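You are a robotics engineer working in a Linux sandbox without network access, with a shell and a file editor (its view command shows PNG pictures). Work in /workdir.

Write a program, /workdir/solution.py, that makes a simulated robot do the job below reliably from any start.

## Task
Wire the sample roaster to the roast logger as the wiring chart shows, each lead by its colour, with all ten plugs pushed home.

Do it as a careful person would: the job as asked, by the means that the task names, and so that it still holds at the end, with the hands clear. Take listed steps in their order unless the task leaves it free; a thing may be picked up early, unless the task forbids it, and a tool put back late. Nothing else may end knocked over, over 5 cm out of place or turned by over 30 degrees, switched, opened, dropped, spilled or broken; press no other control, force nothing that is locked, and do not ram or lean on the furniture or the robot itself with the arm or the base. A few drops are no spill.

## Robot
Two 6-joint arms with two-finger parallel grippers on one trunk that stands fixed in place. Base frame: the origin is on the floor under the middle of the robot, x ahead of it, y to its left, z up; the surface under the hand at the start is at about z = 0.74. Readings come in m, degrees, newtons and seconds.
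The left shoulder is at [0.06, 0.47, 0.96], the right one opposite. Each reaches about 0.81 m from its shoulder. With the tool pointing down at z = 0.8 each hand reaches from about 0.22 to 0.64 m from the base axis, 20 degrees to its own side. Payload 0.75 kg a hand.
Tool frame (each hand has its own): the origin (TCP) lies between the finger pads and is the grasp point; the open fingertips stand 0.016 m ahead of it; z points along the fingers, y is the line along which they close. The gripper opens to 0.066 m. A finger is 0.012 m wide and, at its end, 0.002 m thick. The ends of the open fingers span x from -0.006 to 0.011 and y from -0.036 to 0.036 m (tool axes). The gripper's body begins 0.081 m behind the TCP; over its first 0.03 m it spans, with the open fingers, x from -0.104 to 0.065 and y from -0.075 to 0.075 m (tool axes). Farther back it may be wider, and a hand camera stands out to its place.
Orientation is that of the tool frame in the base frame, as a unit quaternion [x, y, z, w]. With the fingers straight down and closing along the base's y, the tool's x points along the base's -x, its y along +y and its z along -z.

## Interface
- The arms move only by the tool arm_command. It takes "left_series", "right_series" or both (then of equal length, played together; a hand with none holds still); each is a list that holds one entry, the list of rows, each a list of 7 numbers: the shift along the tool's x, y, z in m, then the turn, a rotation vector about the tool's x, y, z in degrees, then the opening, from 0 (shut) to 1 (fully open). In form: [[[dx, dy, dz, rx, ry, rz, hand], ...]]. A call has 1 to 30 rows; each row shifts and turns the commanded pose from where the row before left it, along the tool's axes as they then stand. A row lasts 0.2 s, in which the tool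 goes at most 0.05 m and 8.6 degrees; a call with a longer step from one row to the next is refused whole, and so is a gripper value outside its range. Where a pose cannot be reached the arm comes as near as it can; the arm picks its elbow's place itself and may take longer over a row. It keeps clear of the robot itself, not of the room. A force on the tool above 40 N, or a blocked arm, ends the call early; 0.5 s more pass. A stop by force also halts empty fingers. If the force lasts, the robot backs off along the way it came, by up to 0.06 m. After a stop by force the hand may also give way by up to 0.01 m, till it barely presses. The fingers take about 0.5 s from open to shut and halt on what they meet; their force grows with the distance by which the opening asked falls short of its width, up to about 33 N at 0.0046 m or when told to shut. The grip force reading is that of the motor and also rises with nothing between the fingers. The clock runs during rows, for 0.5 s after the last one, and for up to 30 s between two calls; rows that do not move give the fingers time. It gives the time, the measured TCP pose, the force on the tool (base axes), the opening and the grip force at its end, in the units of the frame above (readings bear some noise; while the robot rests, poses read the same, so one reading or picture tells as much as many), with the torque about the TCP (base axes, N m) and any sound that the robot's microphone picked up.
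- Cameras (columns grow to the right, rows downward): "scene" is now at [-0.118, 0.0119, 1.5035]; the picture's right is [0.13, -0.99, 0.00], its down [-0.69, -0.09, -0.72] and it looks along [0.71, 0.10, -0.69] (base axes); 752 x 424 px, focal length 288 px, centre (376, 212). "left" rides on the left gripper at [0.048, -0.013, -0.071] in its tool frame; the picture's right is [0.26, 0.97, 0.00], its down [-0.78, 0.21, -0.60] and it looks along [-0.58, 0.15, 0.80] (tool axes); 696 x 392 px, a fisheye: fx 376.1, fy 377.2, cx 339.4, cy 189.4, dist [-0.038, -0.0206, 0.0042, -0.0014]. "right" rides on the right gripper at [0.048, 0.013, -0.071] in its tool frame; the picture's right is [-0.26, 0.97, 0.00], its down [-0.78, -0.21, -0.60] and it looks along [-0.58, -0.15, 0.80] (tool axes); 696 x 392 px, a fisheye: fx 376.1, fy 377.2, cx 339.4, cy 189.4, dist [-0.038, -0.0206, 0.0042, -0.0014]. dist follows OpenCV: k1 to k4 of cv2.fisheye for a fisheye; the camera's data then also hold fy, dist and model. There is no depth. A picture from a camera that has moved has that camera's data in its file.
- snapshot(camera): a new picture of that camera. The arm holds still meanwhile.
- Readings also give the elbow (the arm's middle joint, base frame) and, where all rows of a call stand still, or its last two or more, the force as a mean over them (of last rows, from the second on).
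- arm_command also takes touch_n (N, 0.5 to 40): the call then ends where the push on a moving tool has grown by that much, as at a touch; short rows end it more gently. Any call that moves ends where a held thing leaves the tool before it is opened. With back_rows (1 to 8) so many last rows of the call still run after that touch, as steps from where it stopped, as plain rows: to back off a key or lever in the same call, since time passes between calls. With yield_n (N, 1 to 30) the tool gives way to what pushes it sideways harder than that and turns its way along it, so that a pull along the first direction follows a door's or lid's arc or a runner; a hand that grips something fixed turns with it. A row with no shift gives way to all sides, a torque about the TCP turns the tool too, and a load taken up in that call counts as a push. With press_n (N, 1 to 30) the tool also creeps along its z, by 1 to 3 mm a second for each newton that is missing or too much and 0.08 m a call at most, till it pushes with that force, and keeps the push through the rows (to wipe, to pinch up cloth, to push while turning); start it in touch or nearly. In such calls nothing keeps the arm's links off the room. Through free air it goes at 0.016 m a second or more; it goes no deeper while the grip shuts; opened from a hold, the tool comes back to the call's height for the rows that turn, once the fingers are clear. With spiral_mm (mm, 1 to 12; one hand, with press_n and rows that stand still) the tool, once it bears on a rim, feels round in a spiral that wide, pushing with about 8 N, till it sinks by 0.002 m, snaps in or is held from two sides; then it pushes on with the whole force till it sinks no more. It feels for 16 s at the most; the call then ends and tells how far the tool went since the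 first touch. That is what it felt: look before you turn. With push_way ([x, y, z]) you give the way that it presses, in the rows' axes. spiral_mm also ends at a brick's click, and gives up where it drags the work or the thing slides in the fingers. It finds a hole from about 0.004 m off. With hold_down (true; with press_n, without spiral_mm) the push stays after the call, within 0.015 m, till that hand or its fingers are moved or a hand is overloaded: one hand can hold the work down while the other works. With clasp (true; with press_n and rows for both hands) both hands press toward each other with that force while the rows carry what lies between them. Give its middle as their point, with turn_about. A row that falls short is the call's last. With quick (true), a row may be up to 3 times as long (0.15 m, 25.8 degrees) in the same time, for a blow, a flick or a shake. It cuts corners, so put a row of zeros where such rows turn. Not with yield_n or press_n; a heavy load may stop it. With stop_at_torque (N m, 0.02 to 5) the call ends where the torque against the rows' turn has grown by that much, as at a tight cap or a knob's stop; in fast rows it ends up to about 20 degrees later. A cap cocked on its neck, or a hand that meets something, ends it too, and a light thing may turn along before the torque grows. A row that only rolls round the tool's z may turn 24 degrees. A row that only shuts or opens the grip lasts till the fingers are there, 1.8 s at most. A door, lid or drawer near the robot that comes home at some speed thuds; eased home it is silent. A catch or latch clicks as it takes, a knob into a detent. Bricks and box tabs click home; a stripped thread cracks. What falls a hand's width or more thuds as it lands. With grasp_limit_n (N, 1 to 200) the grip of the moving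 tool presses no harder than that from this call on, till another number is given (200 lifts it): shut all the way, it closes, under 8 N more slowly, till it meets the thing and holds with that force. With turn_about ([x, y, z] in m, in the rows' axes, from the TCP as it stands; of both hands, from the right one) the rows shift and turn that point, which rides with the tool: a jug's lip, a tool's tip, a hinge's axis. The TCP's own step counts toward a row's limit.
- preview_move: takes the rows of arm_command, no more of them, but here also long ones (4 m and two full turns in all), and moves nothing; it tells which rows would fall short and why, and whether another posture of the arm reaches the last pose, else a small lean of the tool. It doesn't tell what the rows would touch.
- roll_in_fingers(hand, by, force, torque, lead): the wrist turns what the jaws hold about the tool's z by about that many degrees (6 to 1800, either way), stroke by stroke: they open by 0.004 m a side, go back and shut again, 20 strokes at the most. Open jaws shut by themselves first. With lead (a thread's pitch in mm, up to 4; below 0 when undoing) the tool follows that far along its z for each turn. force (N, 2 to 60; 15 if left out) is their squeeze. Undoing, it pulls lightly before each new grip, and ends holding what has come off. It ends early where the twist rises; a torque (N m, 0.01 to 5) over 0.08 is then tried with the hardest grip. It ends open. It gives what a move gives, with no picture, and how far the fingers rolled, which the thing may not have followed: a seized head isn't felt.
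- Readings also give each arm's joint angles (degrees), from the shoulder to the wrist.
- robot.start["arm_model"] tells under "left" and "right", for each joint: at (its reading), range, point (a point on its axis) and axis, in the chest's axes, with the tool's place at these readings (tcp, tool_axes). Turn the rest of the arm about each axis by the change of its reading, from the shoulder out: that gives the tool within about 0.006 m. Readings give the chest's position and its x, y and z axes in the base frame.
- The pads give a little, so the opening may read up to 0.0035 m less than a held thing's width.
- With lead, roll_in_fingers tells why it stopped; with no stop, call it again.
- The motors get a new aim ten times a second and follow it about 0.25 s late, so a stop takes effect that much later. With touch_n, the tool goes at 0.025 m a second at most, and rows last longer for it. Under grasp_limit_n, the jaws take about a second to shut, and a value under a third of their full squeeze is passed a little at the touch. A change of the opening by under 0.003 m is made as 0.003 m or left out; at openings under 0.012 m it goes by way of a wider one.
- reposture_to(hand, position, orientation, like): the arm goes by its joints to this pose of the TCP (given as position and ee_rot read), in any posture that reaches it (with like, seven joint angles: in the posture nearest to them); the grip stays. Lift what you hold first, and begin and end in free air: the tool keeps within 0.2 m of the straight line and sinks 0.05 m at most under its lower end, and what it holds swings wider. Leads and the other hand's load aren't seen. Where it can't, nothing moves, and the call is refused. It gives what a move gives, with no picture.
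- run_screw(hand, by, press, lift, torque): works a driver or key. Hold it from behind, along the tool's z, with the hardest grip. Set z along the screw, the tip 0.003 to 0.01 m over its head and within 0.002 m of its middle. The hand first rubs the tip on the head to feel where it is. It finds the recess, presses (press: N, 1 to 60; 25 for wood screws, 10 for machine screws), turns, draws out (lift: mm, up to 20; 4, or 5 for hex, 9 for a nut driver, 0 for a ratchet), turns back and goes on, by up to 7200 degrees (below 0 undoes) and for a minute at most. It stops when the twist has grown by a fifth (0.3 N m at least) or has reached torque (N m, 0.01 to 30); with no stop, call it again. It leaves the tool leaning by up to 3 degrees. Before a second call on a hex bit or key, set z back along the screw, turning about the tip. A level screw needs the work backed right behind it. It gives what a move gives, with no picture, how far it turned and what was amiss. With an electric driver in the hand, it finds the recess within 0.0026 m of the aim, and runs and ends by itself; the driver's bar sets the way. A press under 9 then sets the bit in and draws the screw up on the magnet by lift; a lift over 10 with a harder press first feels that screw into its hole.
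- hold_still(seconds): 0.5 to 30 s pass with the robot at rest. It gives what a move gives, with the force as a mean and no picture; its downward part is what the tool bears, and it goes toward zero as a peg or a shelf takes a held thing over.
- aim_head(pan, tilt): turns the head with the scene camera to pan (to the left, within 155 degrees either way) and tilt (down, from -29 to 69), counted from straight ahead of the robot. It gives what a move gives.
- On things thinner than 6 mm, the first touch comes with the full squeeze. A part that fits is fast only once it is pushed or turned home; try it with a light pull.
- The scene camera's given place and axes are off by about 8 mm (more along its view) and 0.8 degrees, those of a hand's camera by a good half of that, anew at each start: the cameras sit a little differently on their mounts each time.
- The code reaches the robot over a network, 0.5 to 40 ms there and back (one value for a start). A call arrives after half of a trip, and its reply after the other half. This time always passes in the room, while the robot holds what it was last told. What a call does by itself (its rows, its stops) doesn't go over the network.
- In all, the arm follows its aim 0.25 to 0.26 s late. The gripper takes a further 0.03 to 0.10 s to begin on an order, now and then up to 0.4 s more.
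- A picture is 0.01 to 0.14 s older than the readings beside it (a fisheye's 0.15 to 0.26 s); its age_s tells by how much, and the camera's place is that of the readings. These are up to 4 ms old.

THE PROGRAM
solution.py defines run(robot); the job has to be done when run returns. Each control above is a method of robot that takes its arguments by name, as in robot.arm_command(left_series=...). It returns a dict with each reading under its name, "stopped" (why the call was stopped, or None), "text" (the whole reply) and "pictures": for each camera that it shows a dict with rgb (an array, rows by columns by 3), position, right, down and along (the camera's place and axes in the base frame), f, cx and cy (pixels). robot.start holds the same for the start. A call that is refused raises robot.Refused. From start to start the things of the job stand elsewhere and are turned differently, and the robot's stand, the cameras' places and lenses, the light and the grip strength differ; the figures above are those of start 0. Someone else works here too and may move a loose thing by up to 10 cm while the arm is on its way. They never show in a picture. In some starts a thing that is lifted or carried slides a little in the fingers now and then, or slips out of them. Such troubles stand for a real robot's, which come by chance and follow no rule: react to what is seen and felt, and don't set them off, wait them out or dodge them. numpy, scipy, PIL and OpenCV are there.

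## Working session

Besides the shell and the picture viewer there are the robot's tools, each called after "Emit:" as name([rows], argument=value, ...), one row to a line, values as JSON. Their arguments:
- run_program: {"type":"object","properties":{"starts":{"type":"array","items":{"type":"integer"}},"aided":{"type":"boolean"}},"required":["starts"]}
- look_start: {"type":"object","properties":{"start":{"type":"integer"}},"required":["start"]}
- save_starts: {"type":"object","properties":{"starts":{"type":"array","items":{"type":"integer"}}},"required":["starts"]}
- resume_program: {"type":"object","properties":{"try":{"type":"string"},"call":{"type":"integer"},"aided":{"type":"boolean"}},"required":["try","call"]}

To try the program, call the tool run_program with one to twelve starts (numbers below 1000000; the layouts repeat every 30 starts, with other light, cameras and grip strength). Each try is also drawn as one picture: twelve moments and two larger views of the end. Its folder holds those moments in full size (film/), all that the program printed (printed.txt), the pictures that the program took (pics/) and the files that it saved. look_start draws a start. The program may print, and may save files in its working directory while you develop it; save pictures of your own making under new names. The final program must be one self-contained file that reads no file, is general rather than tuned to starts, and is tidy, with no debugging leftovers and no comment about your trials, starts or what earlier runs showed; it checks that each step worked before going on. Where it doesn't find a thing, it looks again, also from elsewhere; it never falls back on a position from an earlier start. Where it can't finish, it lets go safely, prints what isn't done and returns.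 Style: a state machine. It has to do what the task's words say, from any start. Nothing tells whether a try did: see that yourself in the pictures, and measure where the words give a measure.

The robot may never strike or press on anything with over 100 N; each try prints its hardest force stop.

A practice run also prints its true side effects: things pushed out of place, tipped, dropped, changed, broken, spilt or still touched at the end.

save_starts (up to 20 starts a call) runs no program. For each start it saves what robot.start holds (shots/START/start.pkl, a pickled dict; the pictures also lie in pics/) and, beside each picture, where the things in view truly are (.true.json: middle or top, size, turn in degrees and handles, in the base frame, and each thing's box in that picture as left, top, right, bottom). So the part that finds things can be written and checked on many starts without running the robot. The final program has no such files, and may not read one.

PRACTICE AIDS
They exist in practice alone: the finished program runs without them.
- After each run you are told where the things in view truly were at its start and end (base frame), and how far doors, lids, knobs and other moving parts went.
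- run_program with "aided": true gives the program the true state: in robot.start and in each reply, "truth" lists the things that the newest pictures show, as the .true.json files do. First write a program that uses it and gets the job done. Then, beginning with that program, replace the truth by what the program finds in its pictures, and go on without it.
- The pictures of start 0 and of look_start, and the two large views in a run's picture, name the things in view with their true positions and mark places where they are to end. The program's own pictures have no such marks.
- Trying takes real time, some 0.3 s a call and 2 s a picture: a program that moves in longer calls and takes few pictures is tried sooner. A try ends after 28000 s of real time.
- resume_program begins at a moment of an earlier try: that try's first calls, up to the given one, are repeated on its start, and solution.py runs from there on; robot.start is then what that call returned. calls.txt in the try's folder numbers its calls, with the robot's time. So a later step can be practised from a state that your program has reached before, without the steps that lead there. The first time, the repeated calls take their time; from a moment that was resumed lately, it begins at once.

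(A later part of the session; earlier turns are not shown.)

```bash
cd /workdir && cat src/p3_sight.py src/p4_things.py
```

```text
# ---------------------------------------------------------------- colours and outlines

# Colours as multiples of the bench's grey, and the hues (degrees) that count as them.
SHADES = {"yellow": (2.3, 2.0, 0.85), "green": (0.77, 1.55, 1.03), "red": (2.0, 0.78, 0.72),
          "blue": (0.75, 1.2, 2.0), "white": (2.2, 2.2, 2.2), "roaster": (0.32, 0.63, 0.57)}
HUES = {"red": (-35, 24), "yellow": (28, 95), "green": (100, 178), "blue": (188, 265), "roaster": (140, 200)}


def chroma(rgb):
    return rgb @ np.array([1, np.exp(2j * np.pi / 3), np.exp(-2j * np.pi / 3)], np.complex64)


class Light:
    """The bench's grey at some of its points in a picture, and the multiple of it at which the camera burns out."""

    def __init__(self, picture, eye, points):
        pixels = picture.project(eye, points).reshape(1, -1, 2)
        self.grey = np.median(sample(picture.rgb, pixels)[picture.holds(pixels)], axis=0) + 1
        brightest = np.percentile(cv2.blur(picture.rgb, (3, 3)).max(-1), 99.9)
        self.ceiling = max(min(brightest, 250) / self.grey.max(), 1.25)

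    def tint(self, rgb, colour):
        """How strongly pixels show a colour: about 1 at full, 0 on the bench."""
        balanced, shade = np.minimum(rgb / self.grey, self.ceiling), np.minimum(SHADES[colour], self.ceiling)
        seen, pale = chroma(balanced), balanced.min(-1) - 1
        if colour == "white":
            shown = (pale - np.maximum(np.abs(seen) - 0.35, 0)) / (shade[0] - 1)
        else:
            low, high = np.radians(HUES[colour])
            inside = (high - low) / 2 - np.abs(wrap(np.angle(seen) - (low + high) / 2))
            strength = np.maximum(np.abs(seen) - (0.3 * np.maximum(pale, 0) if colour == "blue" else 0), 0)
            shown = strength / abs(chroma(shade)) * np.clip(inside / (12 * DEG), 0, 1)
        return shown.astype(np.float32)


def rounded_box(half, radius):
    quarter = np.linspace(0, np.pi / 2, 4)
    corner = np.array([[np.sin(a), np.cos(a) * np.cos(b), np.cos(a) * np.sin(b)] for a in quarter for b in quarter])
    corner = np.array(half) - radius + radius * corner
    return np.concatenate([corner * signs for signs in itertools.product((-1, 1), repeat=3)])


def rod(*rings):
    """A round body along x, given by (x, radius) pairs."""
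    angles = np.arange(36) * np.pi / 18
    return np.array([[x, radius * np.cos(a), radius * np.sin(a)] for x, radius in rings for a in angles])


def hull(pixels):
    return cv2.convexHull(pixels.astype(np.float32))


def depth_inside(polygon, pixels):
    return np.array([cv2.pointPolygonTest(polygon, (float(u), float(v)), True) for u, v in pixels])


def outline(picture, eye, body, spacing=2.5):
    """Points of a convex body on its outline in the picture, with the outward normals there."""
    pixels = picture.project(eye, body)
    order = cv2.convexHull(pixels.astype(np.float32), returnPoints=False)[:, 0]
    order = np.r_[order, order[0]]
    sides = np.diff(pixels[order], axis=0)
    run = np.r_[0, np.cumsum(np.linalg.norm(sides, axis=1))]
    at = np.arange(0, run[-1], max(spacing, run[-1] / 200))
    points = np.stack([np.interp(at, run, column) for column in body[order].T], 1)
    normals = unit(sides[np.searchsorted(run, at, "right") - 1] @ [[0, -1], [1, 0]])
    outward = np.sum(normals * (picture.project(eye, points) - pixels.mean(0)), 1)
    return points, normals * np.sign(outward)[:, None]


def falling_edges(field, pixels, normals, reach):
    """Along each normal: the offset and the size of the field's steepest fall."""
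    steps = np.arange(-reach - 2, reach + 2.1, 0.5)
    values = sample(field, pixels[:, None] + steps[:, None] * normals[:, None], np.nan)
    fall = np.nan_to_num(values[:, :-4] - values[:, 4:], nan=-1.0)
    fall = ndimage.gaussian_filter1d(fall, 1.0, axis=1)
    best = np.clip((fall * (1 - 0.3 * (steps[2:-2] / reach) ** 2)).argmax(1), 1, fall.shape[1] - 2)
    before, peak, after = (fall[np.arange(len(best)), best + k] for k in (-1, 0, 1))
    fine = np.clip(0.5 * (before - after) / np.minimum(before - 2 * peak + after, -1e-6), -1, 1)
    return steps[best + 2] + 0.5 * fine, peak


def fit_outline(picture, field, bodies, eye_of, spread, reaches, covers=(), least=0.08):
    """Fit the view of convex bodies to a field that is high inside them.

    eye_of(x) is the camera's pose in the bodies' frame, spread the prior spread of x, covers the
    outlines of whatever hides them. Returns x and the share of the outline that was found.
    """
    x, share = np.zeros(len(spread)), 0.0
    for reach in reaches:
        eye, parts = eye_of(x), []
        hulls = [hull(picture.project(eye, body)) for body in bodies]
        for k, body in enumerate(bodies):
            points, normals = outline(picture, eye, body)
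            pixels = picture.project(eye, points)
            free = picture.holds(pixels, 4)
            for polygon in [*covers, *hulls[:k], *hulls[k + 1:]]:
                free &= depth_inside(polygon, pixels + normals) < -1.5
            parts.append((points[free], pixels[free], normals[free]))
        points, pixels, normals = map(np.concatenate, zip(*parts))
        if len(points) < 12:
            return x, 0.0
        offsets, falls = falling_edges(field, pixels, normals, reach)
        weights = np.clip(falls / least - 0.5, 0, 1)
        found = pixels + offsets[:, None] * normals
        scale = max(reach / 4, 0.6)

        def misses(x):
            return np.sum((picture.project(eye_of(x), points) - found) * normals, 1)

        for _ in range(4):
            miss = misses(x)
            J = np.stack([(misses(x + 1e-5 * step) - miss) / 1e-5 for step in np.eye(len(x))], 1)
            w = weights / (1 + (miss / scale) ** 2) / (3 * scale) ** 2
            x = x - np.linalg.solve(J.T @ (J * w[:, None]) + np.diag(spread ** -2.0), J.T @ (w * miss) + x / spread ** 2)
        share = np.mean((weights > 0.5) & (np.abs(misses(x)) < 1.2))
    return x, share
# ---------------------------------------------------------------- the things of the job

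SOCKETS = {"roaster": ("BEAN", "AIR", "INLET", "FAN", "DRUM"), "logger": ("T1", "T2", "T3", "M1", "M2")}
COLOURS = ("yellow", "green", "white", "blue", "red")
PIN_LENGTH = {"yellow": 14 * MM, "green": 14 * MM, "white": 14 * MM, "blue": 10 * MM, "red": 10 * MM}

# A device's frame is at its middle socket with x into the face; a plug's is in its body with x along the pin.
SOCKET_Z = TABLE_Z + 42.5 * MM
SOCKET_PLACES = np.array([[0, y * MM, 0] for y in (100, 50, 0, -50, -100)])
DISC_RADIUS = 9 * MM
FACE_HALF_WIDTH = 132.5 * MM
PLUG_Z = TABLE_Z + 7 * MM
PLUG_NOSE = 14 * MM
PLUG_WIDTH = 14 * MM
PLUG = [rounded_box([PLUG_NOSE, 7 * MM, 7 * MM], 2.9 * MM), rod((-PLUG_NOSE, 4.05 * MM), (-24.5 * MM, 2.7 * MM))]
CORD_STUB = rod((-24 * MM, 2.1 * MM), (-42 * MM, 2.1 * MM))
FINGER_END = np.array([[5.6, 0, 16.3], [-5.6, 0, 16.3], [12.5, 4, -40], [-12.5, 1, -40], [16.5, 25, -40],
                       [-16.5, 25, -40]]) * MM
AHEAD_OF_PLUG = 38 * MM * np.array([[np.cos(a), np.sin(a), 0] for a in np.arange(-45, 46, 3) * DEG])


def grid(xs, ys, zs):
    return np.squeeze(np.stack(np.meshgrid(xs, ys, zs, indexing="ij"), -1))


def finger_covers(arm, picture):
    """The outlines of the fingers in their own camera's picture, the one on the camera's side first."""
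    corners = FINGER_END + [0, arm.width / 2 + 0.3 * MM, 0]
    edges = np.concatenate([np.linspace(a, b, 8) for a, b in itertools.combinations(corners, 2)])
    return [hull(picture.project(arm.eye_in_hand, edges * [1, side, 1])) for side in (-arm.sign, arm.sign)]


def open_bench(picture, eye, points, room, covers=()):
    """Which points on the bench a camera sees past the devices and the covers."""
    mask = np.ones(picture.rgb.shape[:2], np.uint8)
    for cover in covers:
        cv2.fillConvexPoly(mask, np.round(cover).astype(np.int32), 0)
    free = sample(mask, picture.project(eye, points)) > 0
    for height in np.arange(0, 0.09, 0.02):
        above = points + (eye.p - points) * height / (eye.p[2] - points[..., 2:])
        for frame in room.frames.values():
            local = frame.inv()(above)
            free &= (local[..., 0] < 0) | (np.abs(local[..., 1]) > FACE_HALF_WIDTH + 4 * MM)
    return free


def peaks(score, apart, least):
    """Indices of the local maxima above least, the highest first."""
    tops = np.argwhere((score == cv2.dilate(score, np.ones((apart, apart), np.uint8))) & (score > least))
    kept = []
    for top in sorted(map(tuple, tops), key=lambda top: -score[top]):
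        if all(np.hypot(*np.subtract(top, other)) > apart / 2 for other in kept):
            kept.append(top)
    return kept


def face_tint(rgb, light, device):
    """1 where pixels have the colour of a device's front."""
    if device == "logger":
        return np.clip(2.5 * light.tint(rgb, "white"), 0, 1)
    return np.clip(2.5 * light.tint(rgb, device), 0, 1) * (rgb[..., 0] < 0.8 * light.grey[0])


def find_devices(picture):
    """Rough frames of the roaster and the logger, which stand side by side, from their fronts' feet; or None."""
    cell = 3 * MM
    points = grid(np.arange(0.3, 0.85, cell), np.arange(-0.7, 0.7, cell), TABLE_Z)
    top = sample(picture.rgb, picture.project(picture.pose, points))
    light = Light(picture, picture.pose, grid(np.arange(0.25, 0.5, 0.01), np.arange(-0.3, 0.3, 0.01), TABLE_Z))
    deep, wide, _ = np.moveaxis(grid(np.arange(-20, 21) * cell, np.abs(np.arange(-52, 53)) * cell, 0), -1, 0)
    inside = (wide < FACE_HALF_WIDTH) & (deep >= 0) & (deep < 50 * MM)
    before = (wide < FACE_HALF_WIDTH) & (deep < 0) & (deep > -40 * MM)
    beside = (wide > FACE_HALF_WIDTH) & (deep >= 0) & (deep < 25 * MM)
    kernel = inside / inside.sum() - 1.5 * before / before.sum() - 0.5 * beside / beside.sum()
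    places, allowed = {}, True
    for name in SOCKETS:
        score = cv2.filter2D(face_tint(top, light, name), -1, kernel) * allowed
        if score.max() < 0.1:
            return None
        places[name] = np.r_[points.reshape(-1, 3)[score.argmax(), :2], SOCKET_Z]
        off = np.abs(points - places[name])
        allowed = (off[..., 0] < 0.06) & (off[..., 1] > 2 * FACE_HALF_WIDTH) & (off[..., 1] < 0.5)
    along = places["roaster"] - places["logger"]
    return {name: level(place, -np.arctan(along[0] / along[1])) for name, place in places.items()}


def plug_fields(picture, light, colour):
    """Fields that are high on a plug: its colour alone, then with the glare that may wash that out."""
    shown = light.tint(picture.rgb, colour)
    return [shown] if colour == "white" else [shown, shown + np.maximum(light.tint(picture.rgb, "white"), 0)]


def colour_of(picture, eye, light, plug, covers):
    """The colour of a plug, from its whole outline and from its back, on which no glare falls."""
    shown = dict.fromkeys(COLOURS, 0.0)
    for part, hidden in ((PLUG[0] * 0.9, []), (PLUG[0] * [0, 0.9, 0.9] - [PLUG_NOSE, 0, 0], [PLUG[1]])):
        mask = np.zeros(picture.rgb.shape[:2], np.uint8)
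        for k, polygon in enumerate([hull(picture.project(eye, plug(body))) for body in [part, *hidden]] + covers):
            cv2.fillConvexPoly(mask, np.round(polygon).astype(np.int32), int(k == 0))
        for colour in COLOURS:
            shown[colour] = max(shown[colour], light.tint(picture.rgb[mask > 0], colour).sum() / (mask.sum() + 5))
    shown["white"] = 0.19
    return max(shown, key=shown.get)


def spot_plugs(picture, eye, shown, points, free):
    """Plugs lying on the free part of a grid of points: (score, frame), the likeliest first."""
    cell = points[1, 0, 0] - points[0, 0, 0]
    top = np.clip(1.5 * sample(shown, picture.project(eye, points)), 0, 1)
    size = int(round(6 * MM / cell)) * 2 + 1
    reach, shift = int(45 * MM / cell), int(9 * MM / cell)
    padded, soft, found = np.pad(top, reach + shift, "edge"), cv2.blur(top, (3, 3)), []
    blobs = (cv2.blur(top, (size, size)) - cv2.blur(top, (4 * size, 4 * size))) * free
    for row, column in peaks(blobs, int(30 * MM / cell) | 1, 0.25)[:8]:
        window = padded[row:row + 2 * (reach + shift) + 1, column:column + 2 * (reach + shift) + 1]
        middle, fits = points[row, column], []
        for yaw in np.arange(0, 360, 5) * DEG:
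            frame, masks = level([*middle[:2], PLUG_Z], yaw), []
            for body in (*PLUG, CORD_STUB):
                rays = frame(body) - eye.p
                flat = eye.p + rays * (middle[2] - eye.p[2]) / rays[:, 2:] - middle
                corners = np.round(hull(flat[:, 1::-1] / cell + reach) * 16).astype(np.int32)
                masks.append(cv2.fillConvexPoly(np.zeros((2 * reach + 1,) * 2, np.uint8), corners, 1, shift=4) > 0)
            body, tail = masks[0], (masks[1] | masks[2]) & ~masks[0]
            rim = (cv2.dilate(body.astype(np.uint8), np.ones((size, size))) > 0) & ~body & ~tail
            kernel = 0.75 * body / body.sum() + 0.25 * tail / max(tail.sum(), 1) - rim / rim.sum()
            score = cv2.matchTemplate(window, kernel.astype(np.float32), cv2.TM_CCORR)
            frame = frame.shifted([*(np.array(np.unravel_index(score.argmax(), score.shape)) - shift) * cell, 0])
            ahead = sample(soft, (frame(AHEAD_OF_PLUG) - points[0, 0])[None, :, 1::-1] / cell)
            fits.append((float(score.max() - 0.3 * ahead.max()), frame))
        found.append(max(fits, key=lambda fit: fit[0]))
    return sorted(found, key=lambda item: -item[0])


def fit_plug(picture, eye, shown, guess, spread, covers, reaches):
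    """A plug's frame near a guess, and the share of its outline that was found."""
    def moved(x):
        return guess @ Pose(turn(x[3:]), x[:3])

    cord = hull(picture.project(eye, guess(rod((-23 * MM, 3.5 * MM), (-40 * MM, 5 * MM)))))
    x, share = fit_outline(picture, shown, PLUG, lambda x: moved(x).inv() @ eye,
                           np.array(spread) * [MM, MM, MM, DEG, DEG, DEG], reaches, [*covers, cord])
    return moved(x), share


def disc_field(picture, device):
    """High on a socket's disc, low on the front round it."""
    red = np.log(cv2.GaussianBlur(picture.rgb[..., 0], (0, 0), 0.6) + 12)
    return red if device == "roaster" else -red


def spot_discs(picture, eye, device):
    """Socket discs in the plane of a device's front; eye is in the device's frame."""
    points = grid(0, np.arange(-0.2, 0.2, MM), np.arange(-0.1, 0.1, MM))
    front = sample(disc_field(picture, device), picture.project(eye, points))
    score = np.zeros_like(front)
    for radius in DISC_RADIUS / MM * np.array([0.78, 0.88, 1, 1.13, 1.28]):
        steps = np.arange(-int(1.45 * radius), int(1.45 * radius) + 1)
        distance = np.hypot(steps[:, None], steps)
        ring = ((distance < steps[-1] + 0.3) & (distance > 0.45 * radius)).astype(np.float32)
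        disc = np.clip(radius - distance + 0.5, 0, 1)
        disc = (disc - np.average(disc, weights=ring)) * ring
        spread = cv2.filter2D(front ** 2, -1, ring) - cv2.filter2D(front, -1, ring) ** 2 / ring.sum()
        match = cv2.filter2D(front, -1, disc / np.linalg.norm(disc))
        score = np.maximum(score, match / np.sqrt(np.maximum(spread, 0) + ring.sum() * 0.03 ** 2))
    return [points[top] for top in peaks(score.astype(np.float32), 21, 0.7)]


def fit_disc(picture, eye, device, place, covers=(), reaches=(4, 3, 2), spread=3 * MM):
    """The pixel of a disc's middle near a place, and the share of its rim that was found."""
    ray = unit(place - eye.p)
    across = np.linalg.svd(ray[None])[2]

    def eye_of(x):
        return eye.shifted(-place - x @ across)

    x, share = fit_outline(picture, disc_field(picture, device), [rod((0, DISC_RADIUS))], eye_of,
                           np.array([0.2 * np.linalg.norm(place - eye.p), spread, spread]), reaches, covers)
    return picture.project(eye_of(x), np.zeros(3)), share


def whole_row(discs):
    """Five of the discs that stand evenly in a row, from left to right, or None."""
    for first, last in itertools.permutations(discs, 2):
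        if 0.15 < first[1] - last[1] < 0.28 and abs(first[2] - last[2]) < 0.06:
            gaps = np.linalg.norm(np.linspace(first, last, 5)[:, None] - np.array(discs), axis=-1)
            if gaps.min(1).max() < 9 * MM:
                return [discs[k] for k in gaps.argmin(1)]
    return None


def sight_sockets(picture, eye, device, doubt):
    """{index: pixel} of the sockets in view. With no bound for the eye's error, all five must show."""
    discs = spot_discs(picture, eye, device)
    if doubt is None:
        pairs = enumerate(whole_row(discs) or [])
    else:
        pairs = [(k, disc) for k, place in enumerate(SOCKET_PLACES) for disc in discs
                 if np.linalg.norm(disc - place) < doubt]
    fits = {k: fit_disc(picture, eye, device, disc) for k, disc in pairs}
    return {k: pixel for k, (pixel, share) in fits.items() if share > 0.7}


# ---------------------------------------------------------------- keeping clear

def mirrored(*points):
    return np.array([[x, y * a, z] for x, y, z in points for a in (-1, 1)]) * MM


HAND_BODY = np.concatenate([
    mirrored(*[(x, y, z) for x in (-20, 20) for y in (15, 35, 55, 76) for z in (-81, -105)]),
    mirrored((64, 28, -72), (64, 0, -72), (45, 28, -70), (64, 28, -100)),
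    mirrored(*[(x, y, z) for x, z in ((-75, -110), (-108, -104), (-108, -135), (-70, -150)) for y in (8, 25)]),
    mirrored(*[(x, 35, z) for x in (-35, 35) for z in (-130, -170, -215)])])
FINGER_BULK = mirrored(*[(side * np.interp(-z, (-16, 5, 28, 50), (6, 10, 15, 20)),
                          np.interp(-z, (-16, 5, 28, 50), (2, 11, 20, 27)), z)
                         for z in (16, 6, -5, -16, -28, -39, -50, -70) for side in (-1, 0, 1)])
HELD_BULK = np.array([[28, 0, 0], [14, 7, 0], [14, -7, 0], [0, 0, -7], [-24, 0, 0]]) * MM
BLOCKS = {"platform": [((-300, -620, 0), (182, 620, 834))],
          "roaster": [((0, -134, -42), (220, 134, 44)), ((28, -75, 44), (220, 95, 300)),
                      ((110, -134, 44), (220, 0, 300))],
          "logger": [((0, -134, -42), (115, 134, 44)), ((115, -165, -42), (220, 165, 330))],
          "plug": [((-42, -8, -8), (0, 8, 8))]}


@dataclass(eq=False)
class End:
    """One end of a lead and the socket that it belongs in."""
    colour: str
    device: str
    socket: int
    seated: bool = False
    roll: float = 0.0
    tries: int = 0

    def __str__(self):
        return f"the {self.colour} plug for {SOCKETS[self.device][self.socket]}"


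@dataclass
class Room:
    """Where the devices stand and which plugs stick out of them."""
    frames: dict
    ends: list = field(default_factory=list)

    @property
    def middle(self):
        return np.mean([frame.p for frame in self.frames.values()], 0)

    def socket(self, end):
        return self.frames[end.device] @ Pose(p=SOCKET_PLACES[end.socket])

    def clearance(self, hand, opening, held=None):
        """The least distance from a hand and its plug to the devices, the seated plugs and the robot's platform."""
        fingers = FINGER_BULK + np.sign(FINGER_BULK) * [0, max(opening, PLUG_WIDTH) / 2, 0]
        points = hand(np.concatenate([HAND_BODY, fingers] + ([] if held is None else [held(HELD_BULK)])))
        least = points[:len(HAND_BODY), 2].min() - TABLE_Z
        plugs = [("plug", self.socket(end)) for end in self.ends if end.seated]
        for name, frame in [("platform", Pose()), *self.frames.items(), *plugs]:
            local = frame.inv()(points)
            for low, high in np.array(BLOCKS[name]) * MM:
                outside = np.maximum(low - local, local - high)
                gaps = np.linalg.norm(np.maximum(outside, 0), axis=1) + np.minimum(outside.max(1), 0)
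                least = min(least, gaps.min())
        return least


def travel(arm, goal, room, rest=1, step=0.04):
    """Bring the hand to a pose through free air, by way of higher places where it has to."""
    def clearance(hand):
        return room.clearance(hand, arm.opening, arm.held)

    here = arm.hand()
    keep = min(20 * MM, clearance(here) - 3 * MM, clearance(goal) - 3 * MM)
    floor = min(here.p[2], goal.p[2], TABLE_Z + 0.1) - 8 * MM
    for rise in (0, 0.03, 0.06, 0.12):
        lifted = [Pose(pose.R, [pose.p[0] + (0.36 - pose.p[0]) * 3 * rise, pose.p[1], pose.p[2] + rise])
                  for pose in (here, goal)]
        for poses in ([goal],) if rise == 0 else ([lifted[1], goal], [lifted[0], goal], [*lifted, goal]):
            path = arm.sweep(poses, step)
            if path and all(hand.p[2] > floor and clearance(hand) > keep for hand in map(arm.hand, path)):
                return arm.run(path, rest)
    raise Trouble(f"the {arm.side} arm has no clear way")
```

```bash
cd /workdir && cat src/p5_calib.py src/p6_plugs.py
```

```text
# ---------------------------------------------------------------- an arm's own errors

class Calibration:
    """Fits an arm's joint zeros, its camera's mount and its device's place to sightings of the sockets."""

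    SPREAD = np.r_[np.array([0.5, 0.5, 0.5, 3, 3, 3]) * DEG, [0.5 * DEG] * 3, [5 * MM] * 3,
                   30 * MM, 30 * MM, 0.3 * MM, 2 * DEG]

    def __init__(self, arm, rough_device):
        self.arm, self.rough_device, self.device = arm, rough_device, rough_device
        self.x, self.covariance, self.views = np.zeros(len(self.SPREAD)), None, []

    def _unpack(self, x):
        x, mount = x * self.SPREAD, self.arm.stated_mount
        return (x[:6], Pose(turn(x[6:9]) @ mount.R, mount.p + x[9:12]),
                level(self.rough_device.p + x[12:15], self.rough_device.yaw + x[15]))

    def _eye(self, x, q):
        zero, mount, device = self._unpack(x)
        return device.inv() @ self.arm.chain.forward(q + zero) @ mount

    def misses(self, x):
        return np.concatenate([picture.project(self._eye(x, q), SOCKET_PLACES[list(seen)]) - list(seen.values())
                               for picture, q, seen in self.views])

    def add(self, picture, seen):
        def residuals(x):
            misses = self.misses(x).ravel() / 0.8
            return np.r_[misses / (1 + (misses / 2) ** 2) ** 0.35, x]

        self.views.append((picture, self.arm.q, seen))
        rough = least_squares(lambda x: np.r_[self.misses(x).ravel() / 2, x], self.x, method="lm")
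        fine = least_squares(residuals, rough.x, method="lm")
        self.x, self.covariance = fine.x, np.linalg.inv(fine.jac.T @ fine.jac)
        self.arm.zero, self.arm.mount, self.device = self._unpack(self.x)

    def doubt(self, q):
        """How far the sockets may show from where they are expected in a posture."""
        places = np.array([self._eye(self.x + step, q).inv().p for step in [0, *1e-3 * np.eye(len(self.x))]])
        J = (places[1:] - places[0]).T / 1e-3
        return np.sqrt(np.trace(J @ self.covariance @ J.T))


def viewpoint(arm, point, axes, distance, below=22 * DEG):
    """The hand's pose from which a point shows a little below the fingertips."""
    return Pose(axes, point - axes @ (arm.eye_in_hand.p * [1, 0, 1] + distance * np.array([-np.sin(below), 0, np.cos(below)])))


def calibrate(arm, name, room):
    """Look at a device's sockets from many sides; updates the arm and the device's frame."""
    fit = Calibration(arm, room.frames[name])

    def views(points, headings, tilts, leans, distance, below, gap):
        for point, *angles in itertools.product(points, headings, tilts, leans):
            hand = fit.device @ viewpoint(arm, point, hand_axes(*np.radians(angles)), distance, below)
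            q = arm.solve(hand) if room.clearance(hand, arm.opening) > gap else None
            if arm.leeway(q) > 5 * DEG and abs(q[3]) < 90 * DEG:
                yield hand, q

    def look_from(hand):
        try:
            travel(arm, hand, room, rest=2)
        except Trouble:
            return
        picture = arm.look()
        seen = sight_sockets(picture, fit.device.inv() @ arm.eye(), name, 0.02 if fit.views else None)
        if len(seen) >= (3 if fit.views else 5):
            fit.add(picture, seen)
            room.frames[name] = fit.device

    aims = np.array([[0, 0, 0], [0, 0, -35], [0, 40, 0], [0, -40, 0], [0, 0, 35], [0, 0, -70]]) * MM
    for tilt in (33, 22):
        for hand, _ in views(aims, [0], [tilt], [0], 0.37, 25 * DEG, 0.06):
            if not fit.views:
                look_from(hand)
    if not fit.views:
        raise Trouble(f"the sockets of the {name} were not found")
    tried = []
    while len(fit.views) < 7 and len(tried) < 10:
        distance = 0.16 if len(fit.views) in (4, 6) else 0.25
        choice = [(fit.doubt(q), hand, q) for hand, q in views(SOCKET_PLACES[[2]], (-35, -15, 0, 15, 35), (15, 30, 42),
                                                               (-20, 0, 20), distance, 22 * DEG, 0.025)
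                  if all(np.abs(q - other).max() > 10 * DEG for other in tried)]
        if not choice:
            break
        _, hand, q = max(choice, key=lambda view: view[0] if view[0] < 9 * MM else -view[0])
        tried.append(q)
        look_from(hand)
    return fit


def correct_scene_eye(picture, rough_frames, frames):
    """The scene camera's pose that puts the devices where the hands have found them."""
    feet = np.array([[0, y, TABLE_Z - SOCKET_Z] for y in (-0.05, 0.05)])
    pixels = picture.project(picture.pose, np.concatenate([rough_frames[name](feet) for name in frames]))
    points = np.concatenate([frame(feet) for frame in frames.values()])

    def eye_of(x):
        return Pose(turn(x[:3] * 1.5 * DEG) @ picture.pose.R, picture.pose.p + x[3:] * 8 * MM)

    return eye_of(least_squares(lambda x: np.r_[(picture.project(eye_of(x), points) - pixels).ravel() / 2, x],
                                np.zeros(6)).x)
# ---------------------------------------------------------------- finding plugs

def survey_bench(picture, eye, room, colours):
    """The loose plugs that the scene camera shows: {colour: [(score, frame), ...]}."""
    middle = room.middle
    points = grid(np.arange(0.19, middle[0] + 0.08, 2 * MM), middle[1] + np.arange(-0.56, 0.56, 2 * MM),
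                  PLUG_Z + 3 * MM)
    free = open_bench(picture, eye, points, room)
    inner = (np.abs(points[..., 1] - middle[1]) < 0.3) & (points[..., 0] > 0.25)
    light = Light(picture, eye, points[free & inner][::9])
    plain = np.abs(np.log((sample(picture.rgb, picture.project(eye, points)) + 1) / light.grey)).max(-1) < 0.3
    free &= cv2.blur(plain.astype(np.float32), (35, 35)) > 0.2
    return {colour: spot_plugs(picture, eye, light.tint(picture.rgb, colour), points,
                               free & ~behind_seated(eye, points, room, colour)) for colour in colours}


def behind_seated(eye, points, room, colour):
    """Which points on the bench a seated plug of this colour hides."""
    hidden = np.zeros(points.shape[:2], bool)
    for end in room.ends:
        if end.seated and end.colour == colour:
            for x in (-10 * MM, -30 * MM):
                ray = unit(room.socket(end)([x, 0, 0]) - eye.p)
                hidden |= np.linalg.norm(np.cross(points - eye.p, ray), axis=-1) < 22 * MM
    return hidden


def sight_plug(arm, picture, colour, guess):
    """A lying plug's frame from a hand camera, at a guess, and the share of its outline that was found."""
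    eye, covers, best = arm.eye(), finger_covers(arm, picture), (None, 0.6)
    for shown in plug_fields(picture, arm.light, colour):
        plug, share = fit_plug(picture, eye, shown, guess, (6, 6, 1.2, 5, 4, 12), covers, (10, 6, 3, 2, 2))
        if (share > best[1] and np.linalg.norm(plug.p - guess.p) < 10 * MM
                and colour_of(picture, eye, arm.light, plug, covers) == colour):
            best = (plug, share)
    return best


def seek_plug(arm, picture, colour, place, room):
    """The frame of a plug that lies anywhere round a place, from a hand camera; or None."""
    eye, steps = arm.eye(), np.arange(-0.14, 0.14, 1.5 * MM)
    points = grid(place[0] + steps, place[1] + steps, PLUG_Z + 3 * MM)
    free = open_bench(picture, eye, points, room, finger_covers(arm, picture))
    free &= ~behind_seated(eye, points, room, colour)
    if free.sum() < 500:
        return None
    arm.light = Light(picture, eye, points[free & (np.linalg.norm(points - place, axis=-1) < 0.07)]
                          if free[70:117, 70:117].sum() > 500 else points[free])
    spots = [spot for shown in plug_fields(picture, arm.light, colour)
             for score, spot in spot_plugs(picture, eye, shown, points, free)[:3] if score > 0.2]
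    return max((sight_plug(arm, picture, colour, spot) for spot in spots), key=lambda fit: fit[1], default=[None])[0]


def squared(held):
    """A plug's frame in the hand with its sides flat on the pads."""
    return Pose(hand_axes(0, np.arctan2(held.R[2, 0], -held.R[0, 0])).T, held.p * [1, 0, 1])


def sight_held(arm, picture, colour):
    """The held plug's frame in the hand's, near where it was or where it may have slid to; or None."""
    fields, covers, best = plug_fields(picture, arm.light, colour), finger_covers(arm, picture)[:1], (0.6, None)
    for pitch, along, down, shown in itertools.product((0, -18, 18), (0, -6, 6), (0, 4), fields):
        guess = squared(arm.held) @ Pose(turn([0, pitch * DEG, 0]), [along * MM, 0, -down * MM])
        held, share = fit_plug(picture, arm.eye_in_hand, shown, guess, (3, 0.7, 3, 2, 8, 1.5), covers,
                               (14, 8, 4, 2, 2))
        if share > best[0]:
            best = (share, held)
        if share > 0.85:
            break
    return best[1]


def sight_front(arm, picture, device, frame, plugs):
    """A device's frame, set right by the sockets that show past the fingers and past plugs; or None."""
    eye, body = frame.inv() @ arm.eye(), np.concatenate([PLUG[0] * 1.05, rod((28 * MM, 2.5 * MM))])
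    covers = finger_covers(arm, picture) + [hull(picture.project(arm.eye(), plug(body))) for plug in plugs]
    discs = [rod((0, DISC_RADIUS)) + place for place in SOCKET_PLACES]
    x, share = fit_outline(picture, disc_field(picture, device), discs, lambda x: eye.shifted(-x),
                           np.full(3, 2 * MM), (12, 6, 3, 2), covers)
    return frame @ Pose(p=x) if share > 0.4 else None


def sight_seated(arm, picture, room, end):
    """The frame of an end's plug in its socket, or None."""
    guess = room.socket(end) @ Pose(turn([end.roll, 0, 0]), [-PLUG_NOSE, 0, 0])
    shown, best = arm.light.tint(picture.rgb, end.colour), (0.45, None)
    for out in (0, 5, 10):
        plug, share = fit_plug(picture, arm.eye(), shown, guess @ Pose(p=[-out * MM, 0, 0]), (4, 1.2, 0.6, 8, 2, 2),
                               finger_covers(arm, picture), (8, 4, 2, 2))
        if share > best[0]:
            best = (share, plug)
    return best[1]


# ---------------------------------------------------------------- ways to hold a plug

PICK_OPENING = 25 * MM
ENTERED = 3.5 * MM
ALONG_FINGERS = Pose(turn([0, -np.pi / 2, 0]))


def grip_pose(plug, tilt, lean):
    """The hand on a lying plug with its fingertips down at the bench."""
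    axes = hand_axes(plug.yaw, tilt, lean)
    tips = np.array([[x, y, 16 * MM] for x in (-5.2 * MM, 5.2 * MM) for y in (-10 * MM, 10 * MM)]) @ axes.T
    across = turn(UP * plug.yaw) @ turn([lean, 0, 0])
    hand = Pose(axes, plug.p + across @ [3 * MM, 0, -4 * MM] - axes[:, 2] * 16 * MM)
    floor = plug.p[2] - PLUG_WIDTH / 2
    return hand.shifted(across[:, 2] * max(0, floor - hand.p[2] - tips[:, 2].min()) / across[2, 2])


def backed(hand, distance):
    return hand.shifted(-hand.R[:, 2] * distance)


def pin_tip(held, colour):
    return held @ Pose(p=[PLUG_NOSE + PIN_LENGTH[colour], 0, 0])


def push_line(arm, room, end, held):
    """The socket's frame, rolled about the pin so that the arm can push a plug in well; or None."""
    best = (np.inf, None)
    for roll in range(-32, 33, 8):
        line = room.socket(end) @ Pose(turn([roll * DEG, 0, 0]))
        hands = [line @ Pose(p=[x, 0, 0]) @ held.inv() for x in (-PLUG_NOSE, -0.07)]
        postures = [arm.solve(hand) for hand in hands]
        if min(map(arm.leeway, postures)) > 0.5 * DEG and room.clearance(hands[0], 0) > MM:
            shoulder, wrist = max(q[1] for q in postures) / DEG, min(q[4] for q in postures) / DEG
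            cost = 0.3 * abs(roll) + max(0, 32 - wrist) + max(0, shoulder - 60)
            if cost < best[0]:
                best = (cost, line)
    return best[1]


@dataclass
class Grip:
    """A way to take a lying plug."""
    cost: float
    tilt: float
    lean: float
    opening: float


def choose_grip(arm, plug, room, end=None):
    """An arm's best grip on a lying plug, fit for a socket if one is given; or None."""
    grips = [(Grip(abs(tilt - 32) + abs(lean) + extra, tilt * DEG, lean * DEG, opening), gap)
             for extra, opening, gap in ((0, PICK_OPENING, 6 * MM), (15, 20 * MM, 1.5 * MM))
             for tilt in (44, 38, 32, 26, 20, 14, 7, 0, -12, -24) for lean in range(-30, 31, 6)]
    fits = {}
    for grip, gap in sorted(grips, key=lambda item: item[0].cost):
        if end and grip.tilt not in fits:
            held = grip_pose(plug, grip.tilt, 0).inv() @ level(plug.p, plug.yaw)
            fits[grip.tilt] = all(push_line(arm, room, end, held @ Pose(turn([0, pitch * DEG, 0])))
                                  for pitch in (-2, 2))
        hand = grip_pose(plug, grip.tilt, grip.lean)
        if fits.get(grip.tilt, True) and all(room.clearance(pose, grip.opening) > gap
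                                             for pose in (hand, backed(hand, 0.04))):
            q = arm.solve(hand)
            if arm.leeway(q) > 3 * DEG and arm.plan([backed(hand, 0.04)], q):
                return grip
    return None


def clutter(picture, eye, spot):
    """How much the scene camera shows lying where a plug and the fingers round it would come."""
    points = spot(grid(np.arange(-40, 41, 2) * MM, np.arange(-30, 31, 2) * MM, -5 * MM))
    seen = np.log(sample(picture.rgb, picture.project(eye, points)) + 10)
    return np.abs(seen - np.median(seen, (0, 1))).max(-1)[8:-8, 4:-4].mean()


def choose_spot(carrier, taker, room, end, picture, eye):
    """A free place on the bench for the held plug, from which an arm can take it to its socket; or None."""
    device, here = room.frames[end.device].p, (carrier.hand() @ carrier.held).p
    anchors = [room.socket(other).p for other in room.ends if other.seated and other.colour == end.colour]
    spots = [level([x, device[1] + taker.sign * y, PLUG_Z], taker.sign * yaw * DEG)
             for x in np.arange(0.28, device[0] - 0.08, 0.02) for y in np.arange(-0.2, 0.25, 0.03) for yaw in (25, 50)]
    spots = [spot for spot in spots if all(np.linalg.norm(spot.p - anchor) < 0.46 for anchor in anchors)]
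    for spot in sorted(spots, key=lambda spot: clutter(picture, eye, spot) + 0.08 * np.linalg.norm(spot.p - here)):
        hand = spot @ carrier.held.inv()
        if room.clearance(hand, PICK_OPENING) > 15 * MM and all(
                carrier.leeway(carrier.solve(pose)) > 3 * DEG for pose in (hand, hand.shifted(UP * 0.04))):
            grips = (choose_grip(taker, level(spot.p, spot.yaw + swing * DEG), room, end) for swing in (-12, 12))
            if all(grip and abs(grip.lean) < 10 * DEG for grip in grips):
                return spot
    return None


# ---------------------------------------------------------------- hand work

def look_at(arm, room, point, axes, distance=0.2):
    """A picture of a point from a hand camera, with the hand turned as near to these axes as it can be."""
    reach = point - arm.chain.points[0]
    easy = Pose(hand_axes(np.arctan2(reach[1], reach[0]), 15 * DEG))
    for part in (0, 0.25, 0.5, 0.75, 1):
        hand = viewpoint(arm, point, Pose(axes).toward(easy, part).R, distance, 19 * DEG)
        if arm.leeway(arm.solve(hand)) > 2 * DEG and room.clearance(hand, arm.opening) > 10 * MM:
            travel(arm, hand, room, rest=2)
            return arm.look()
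    raise Trouble(f"the {arm.side} hand cannot look there")


def close_on(arm, hand, plug):
    """Go in along the fingers to a pose and shut them on a plug."""
    arm.go(backed(hand, 0.018), step=0.004)
    arm.creep(hand @ ALONG_FINGERS, ALONG_FINGERS, MM, 2 * MM, touch=-5 * MM, lag=1.5 * MM)
    arm.set_opening(0, rest=5)
    if not holds_plug(arm):
        raise Trouble(f"the fingers shut at {arm.width / MM:.0f} mm")
    arm.held = squared(arm.hand().inv() @ plug)


def holds_plug(arm):
    return arm.opening == 0 and abs(arm.width - PLUG_WIDTH + MM) < 1.6 * MM


def let_go(arm):
    """Open the fingers where they are and draw them away."""
    arm.relax()
    arm.set_opening(max(arm.opening, 22 * MM))
    arm.held, hand = None, arm.hand()
    ways = (arm.plan([pose], step=0.006) for pose in (backed(hand, 0.04), hand.shifted(UP * 0.04), backed(hand, 0.02)))
    arm.run(next(filter(None, ways), None), rest=2)


def lay_down(arm, spot):
    """Lower the held plug on to the bench from above a spot."""
    down = Pose(turn([0, np.pi / 2, 0]))
    arm.go(spot.shifted(UP * 0.018) @ arm.held.inv(), step=0.006)
    arm.creep(spot @ down, arm.held @ down, MM, 2 * MM, touch=-6 * MM, lag=1.5 * MM)


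def press(arm, line, tip):
    """Push harder step by step till the plug has snapped home; returns how deep the pin went.

    The push points from the middle of the grip at the pin, so that the plug does not tip in the fingers.
    A pin that stays on the socket's rim ends it early.
    """
    off, gain = line.inv() @ arm.hand() @ tip, 0.0
    across, way = off.p[1:], unit(line(off.p) - arm.hand()([0, 0, arm.held.p[2] / 2 + 4 * MM]))
    for step in range(20):
        snapped = arm.snapped
        stopped = arm.nudge(line(off.p), line.R @ [0.4 * MM + gain, *(0.5 * (across - off.p[1:]))], force=2.5 * way)
        before, off = off, line.inv() @ arm.hand() @ tip
        gain = np.clip(off.p[0] - before.p[0], 0, 2 * MM)
        on_rim = step >= 2 and off.p[0] < min(0.5 * MM * (step + 1), ENTERED)
        if stopped or on_rim or (snapped and gain < 0.5 * MM):
            break
    return off.p[0]
```

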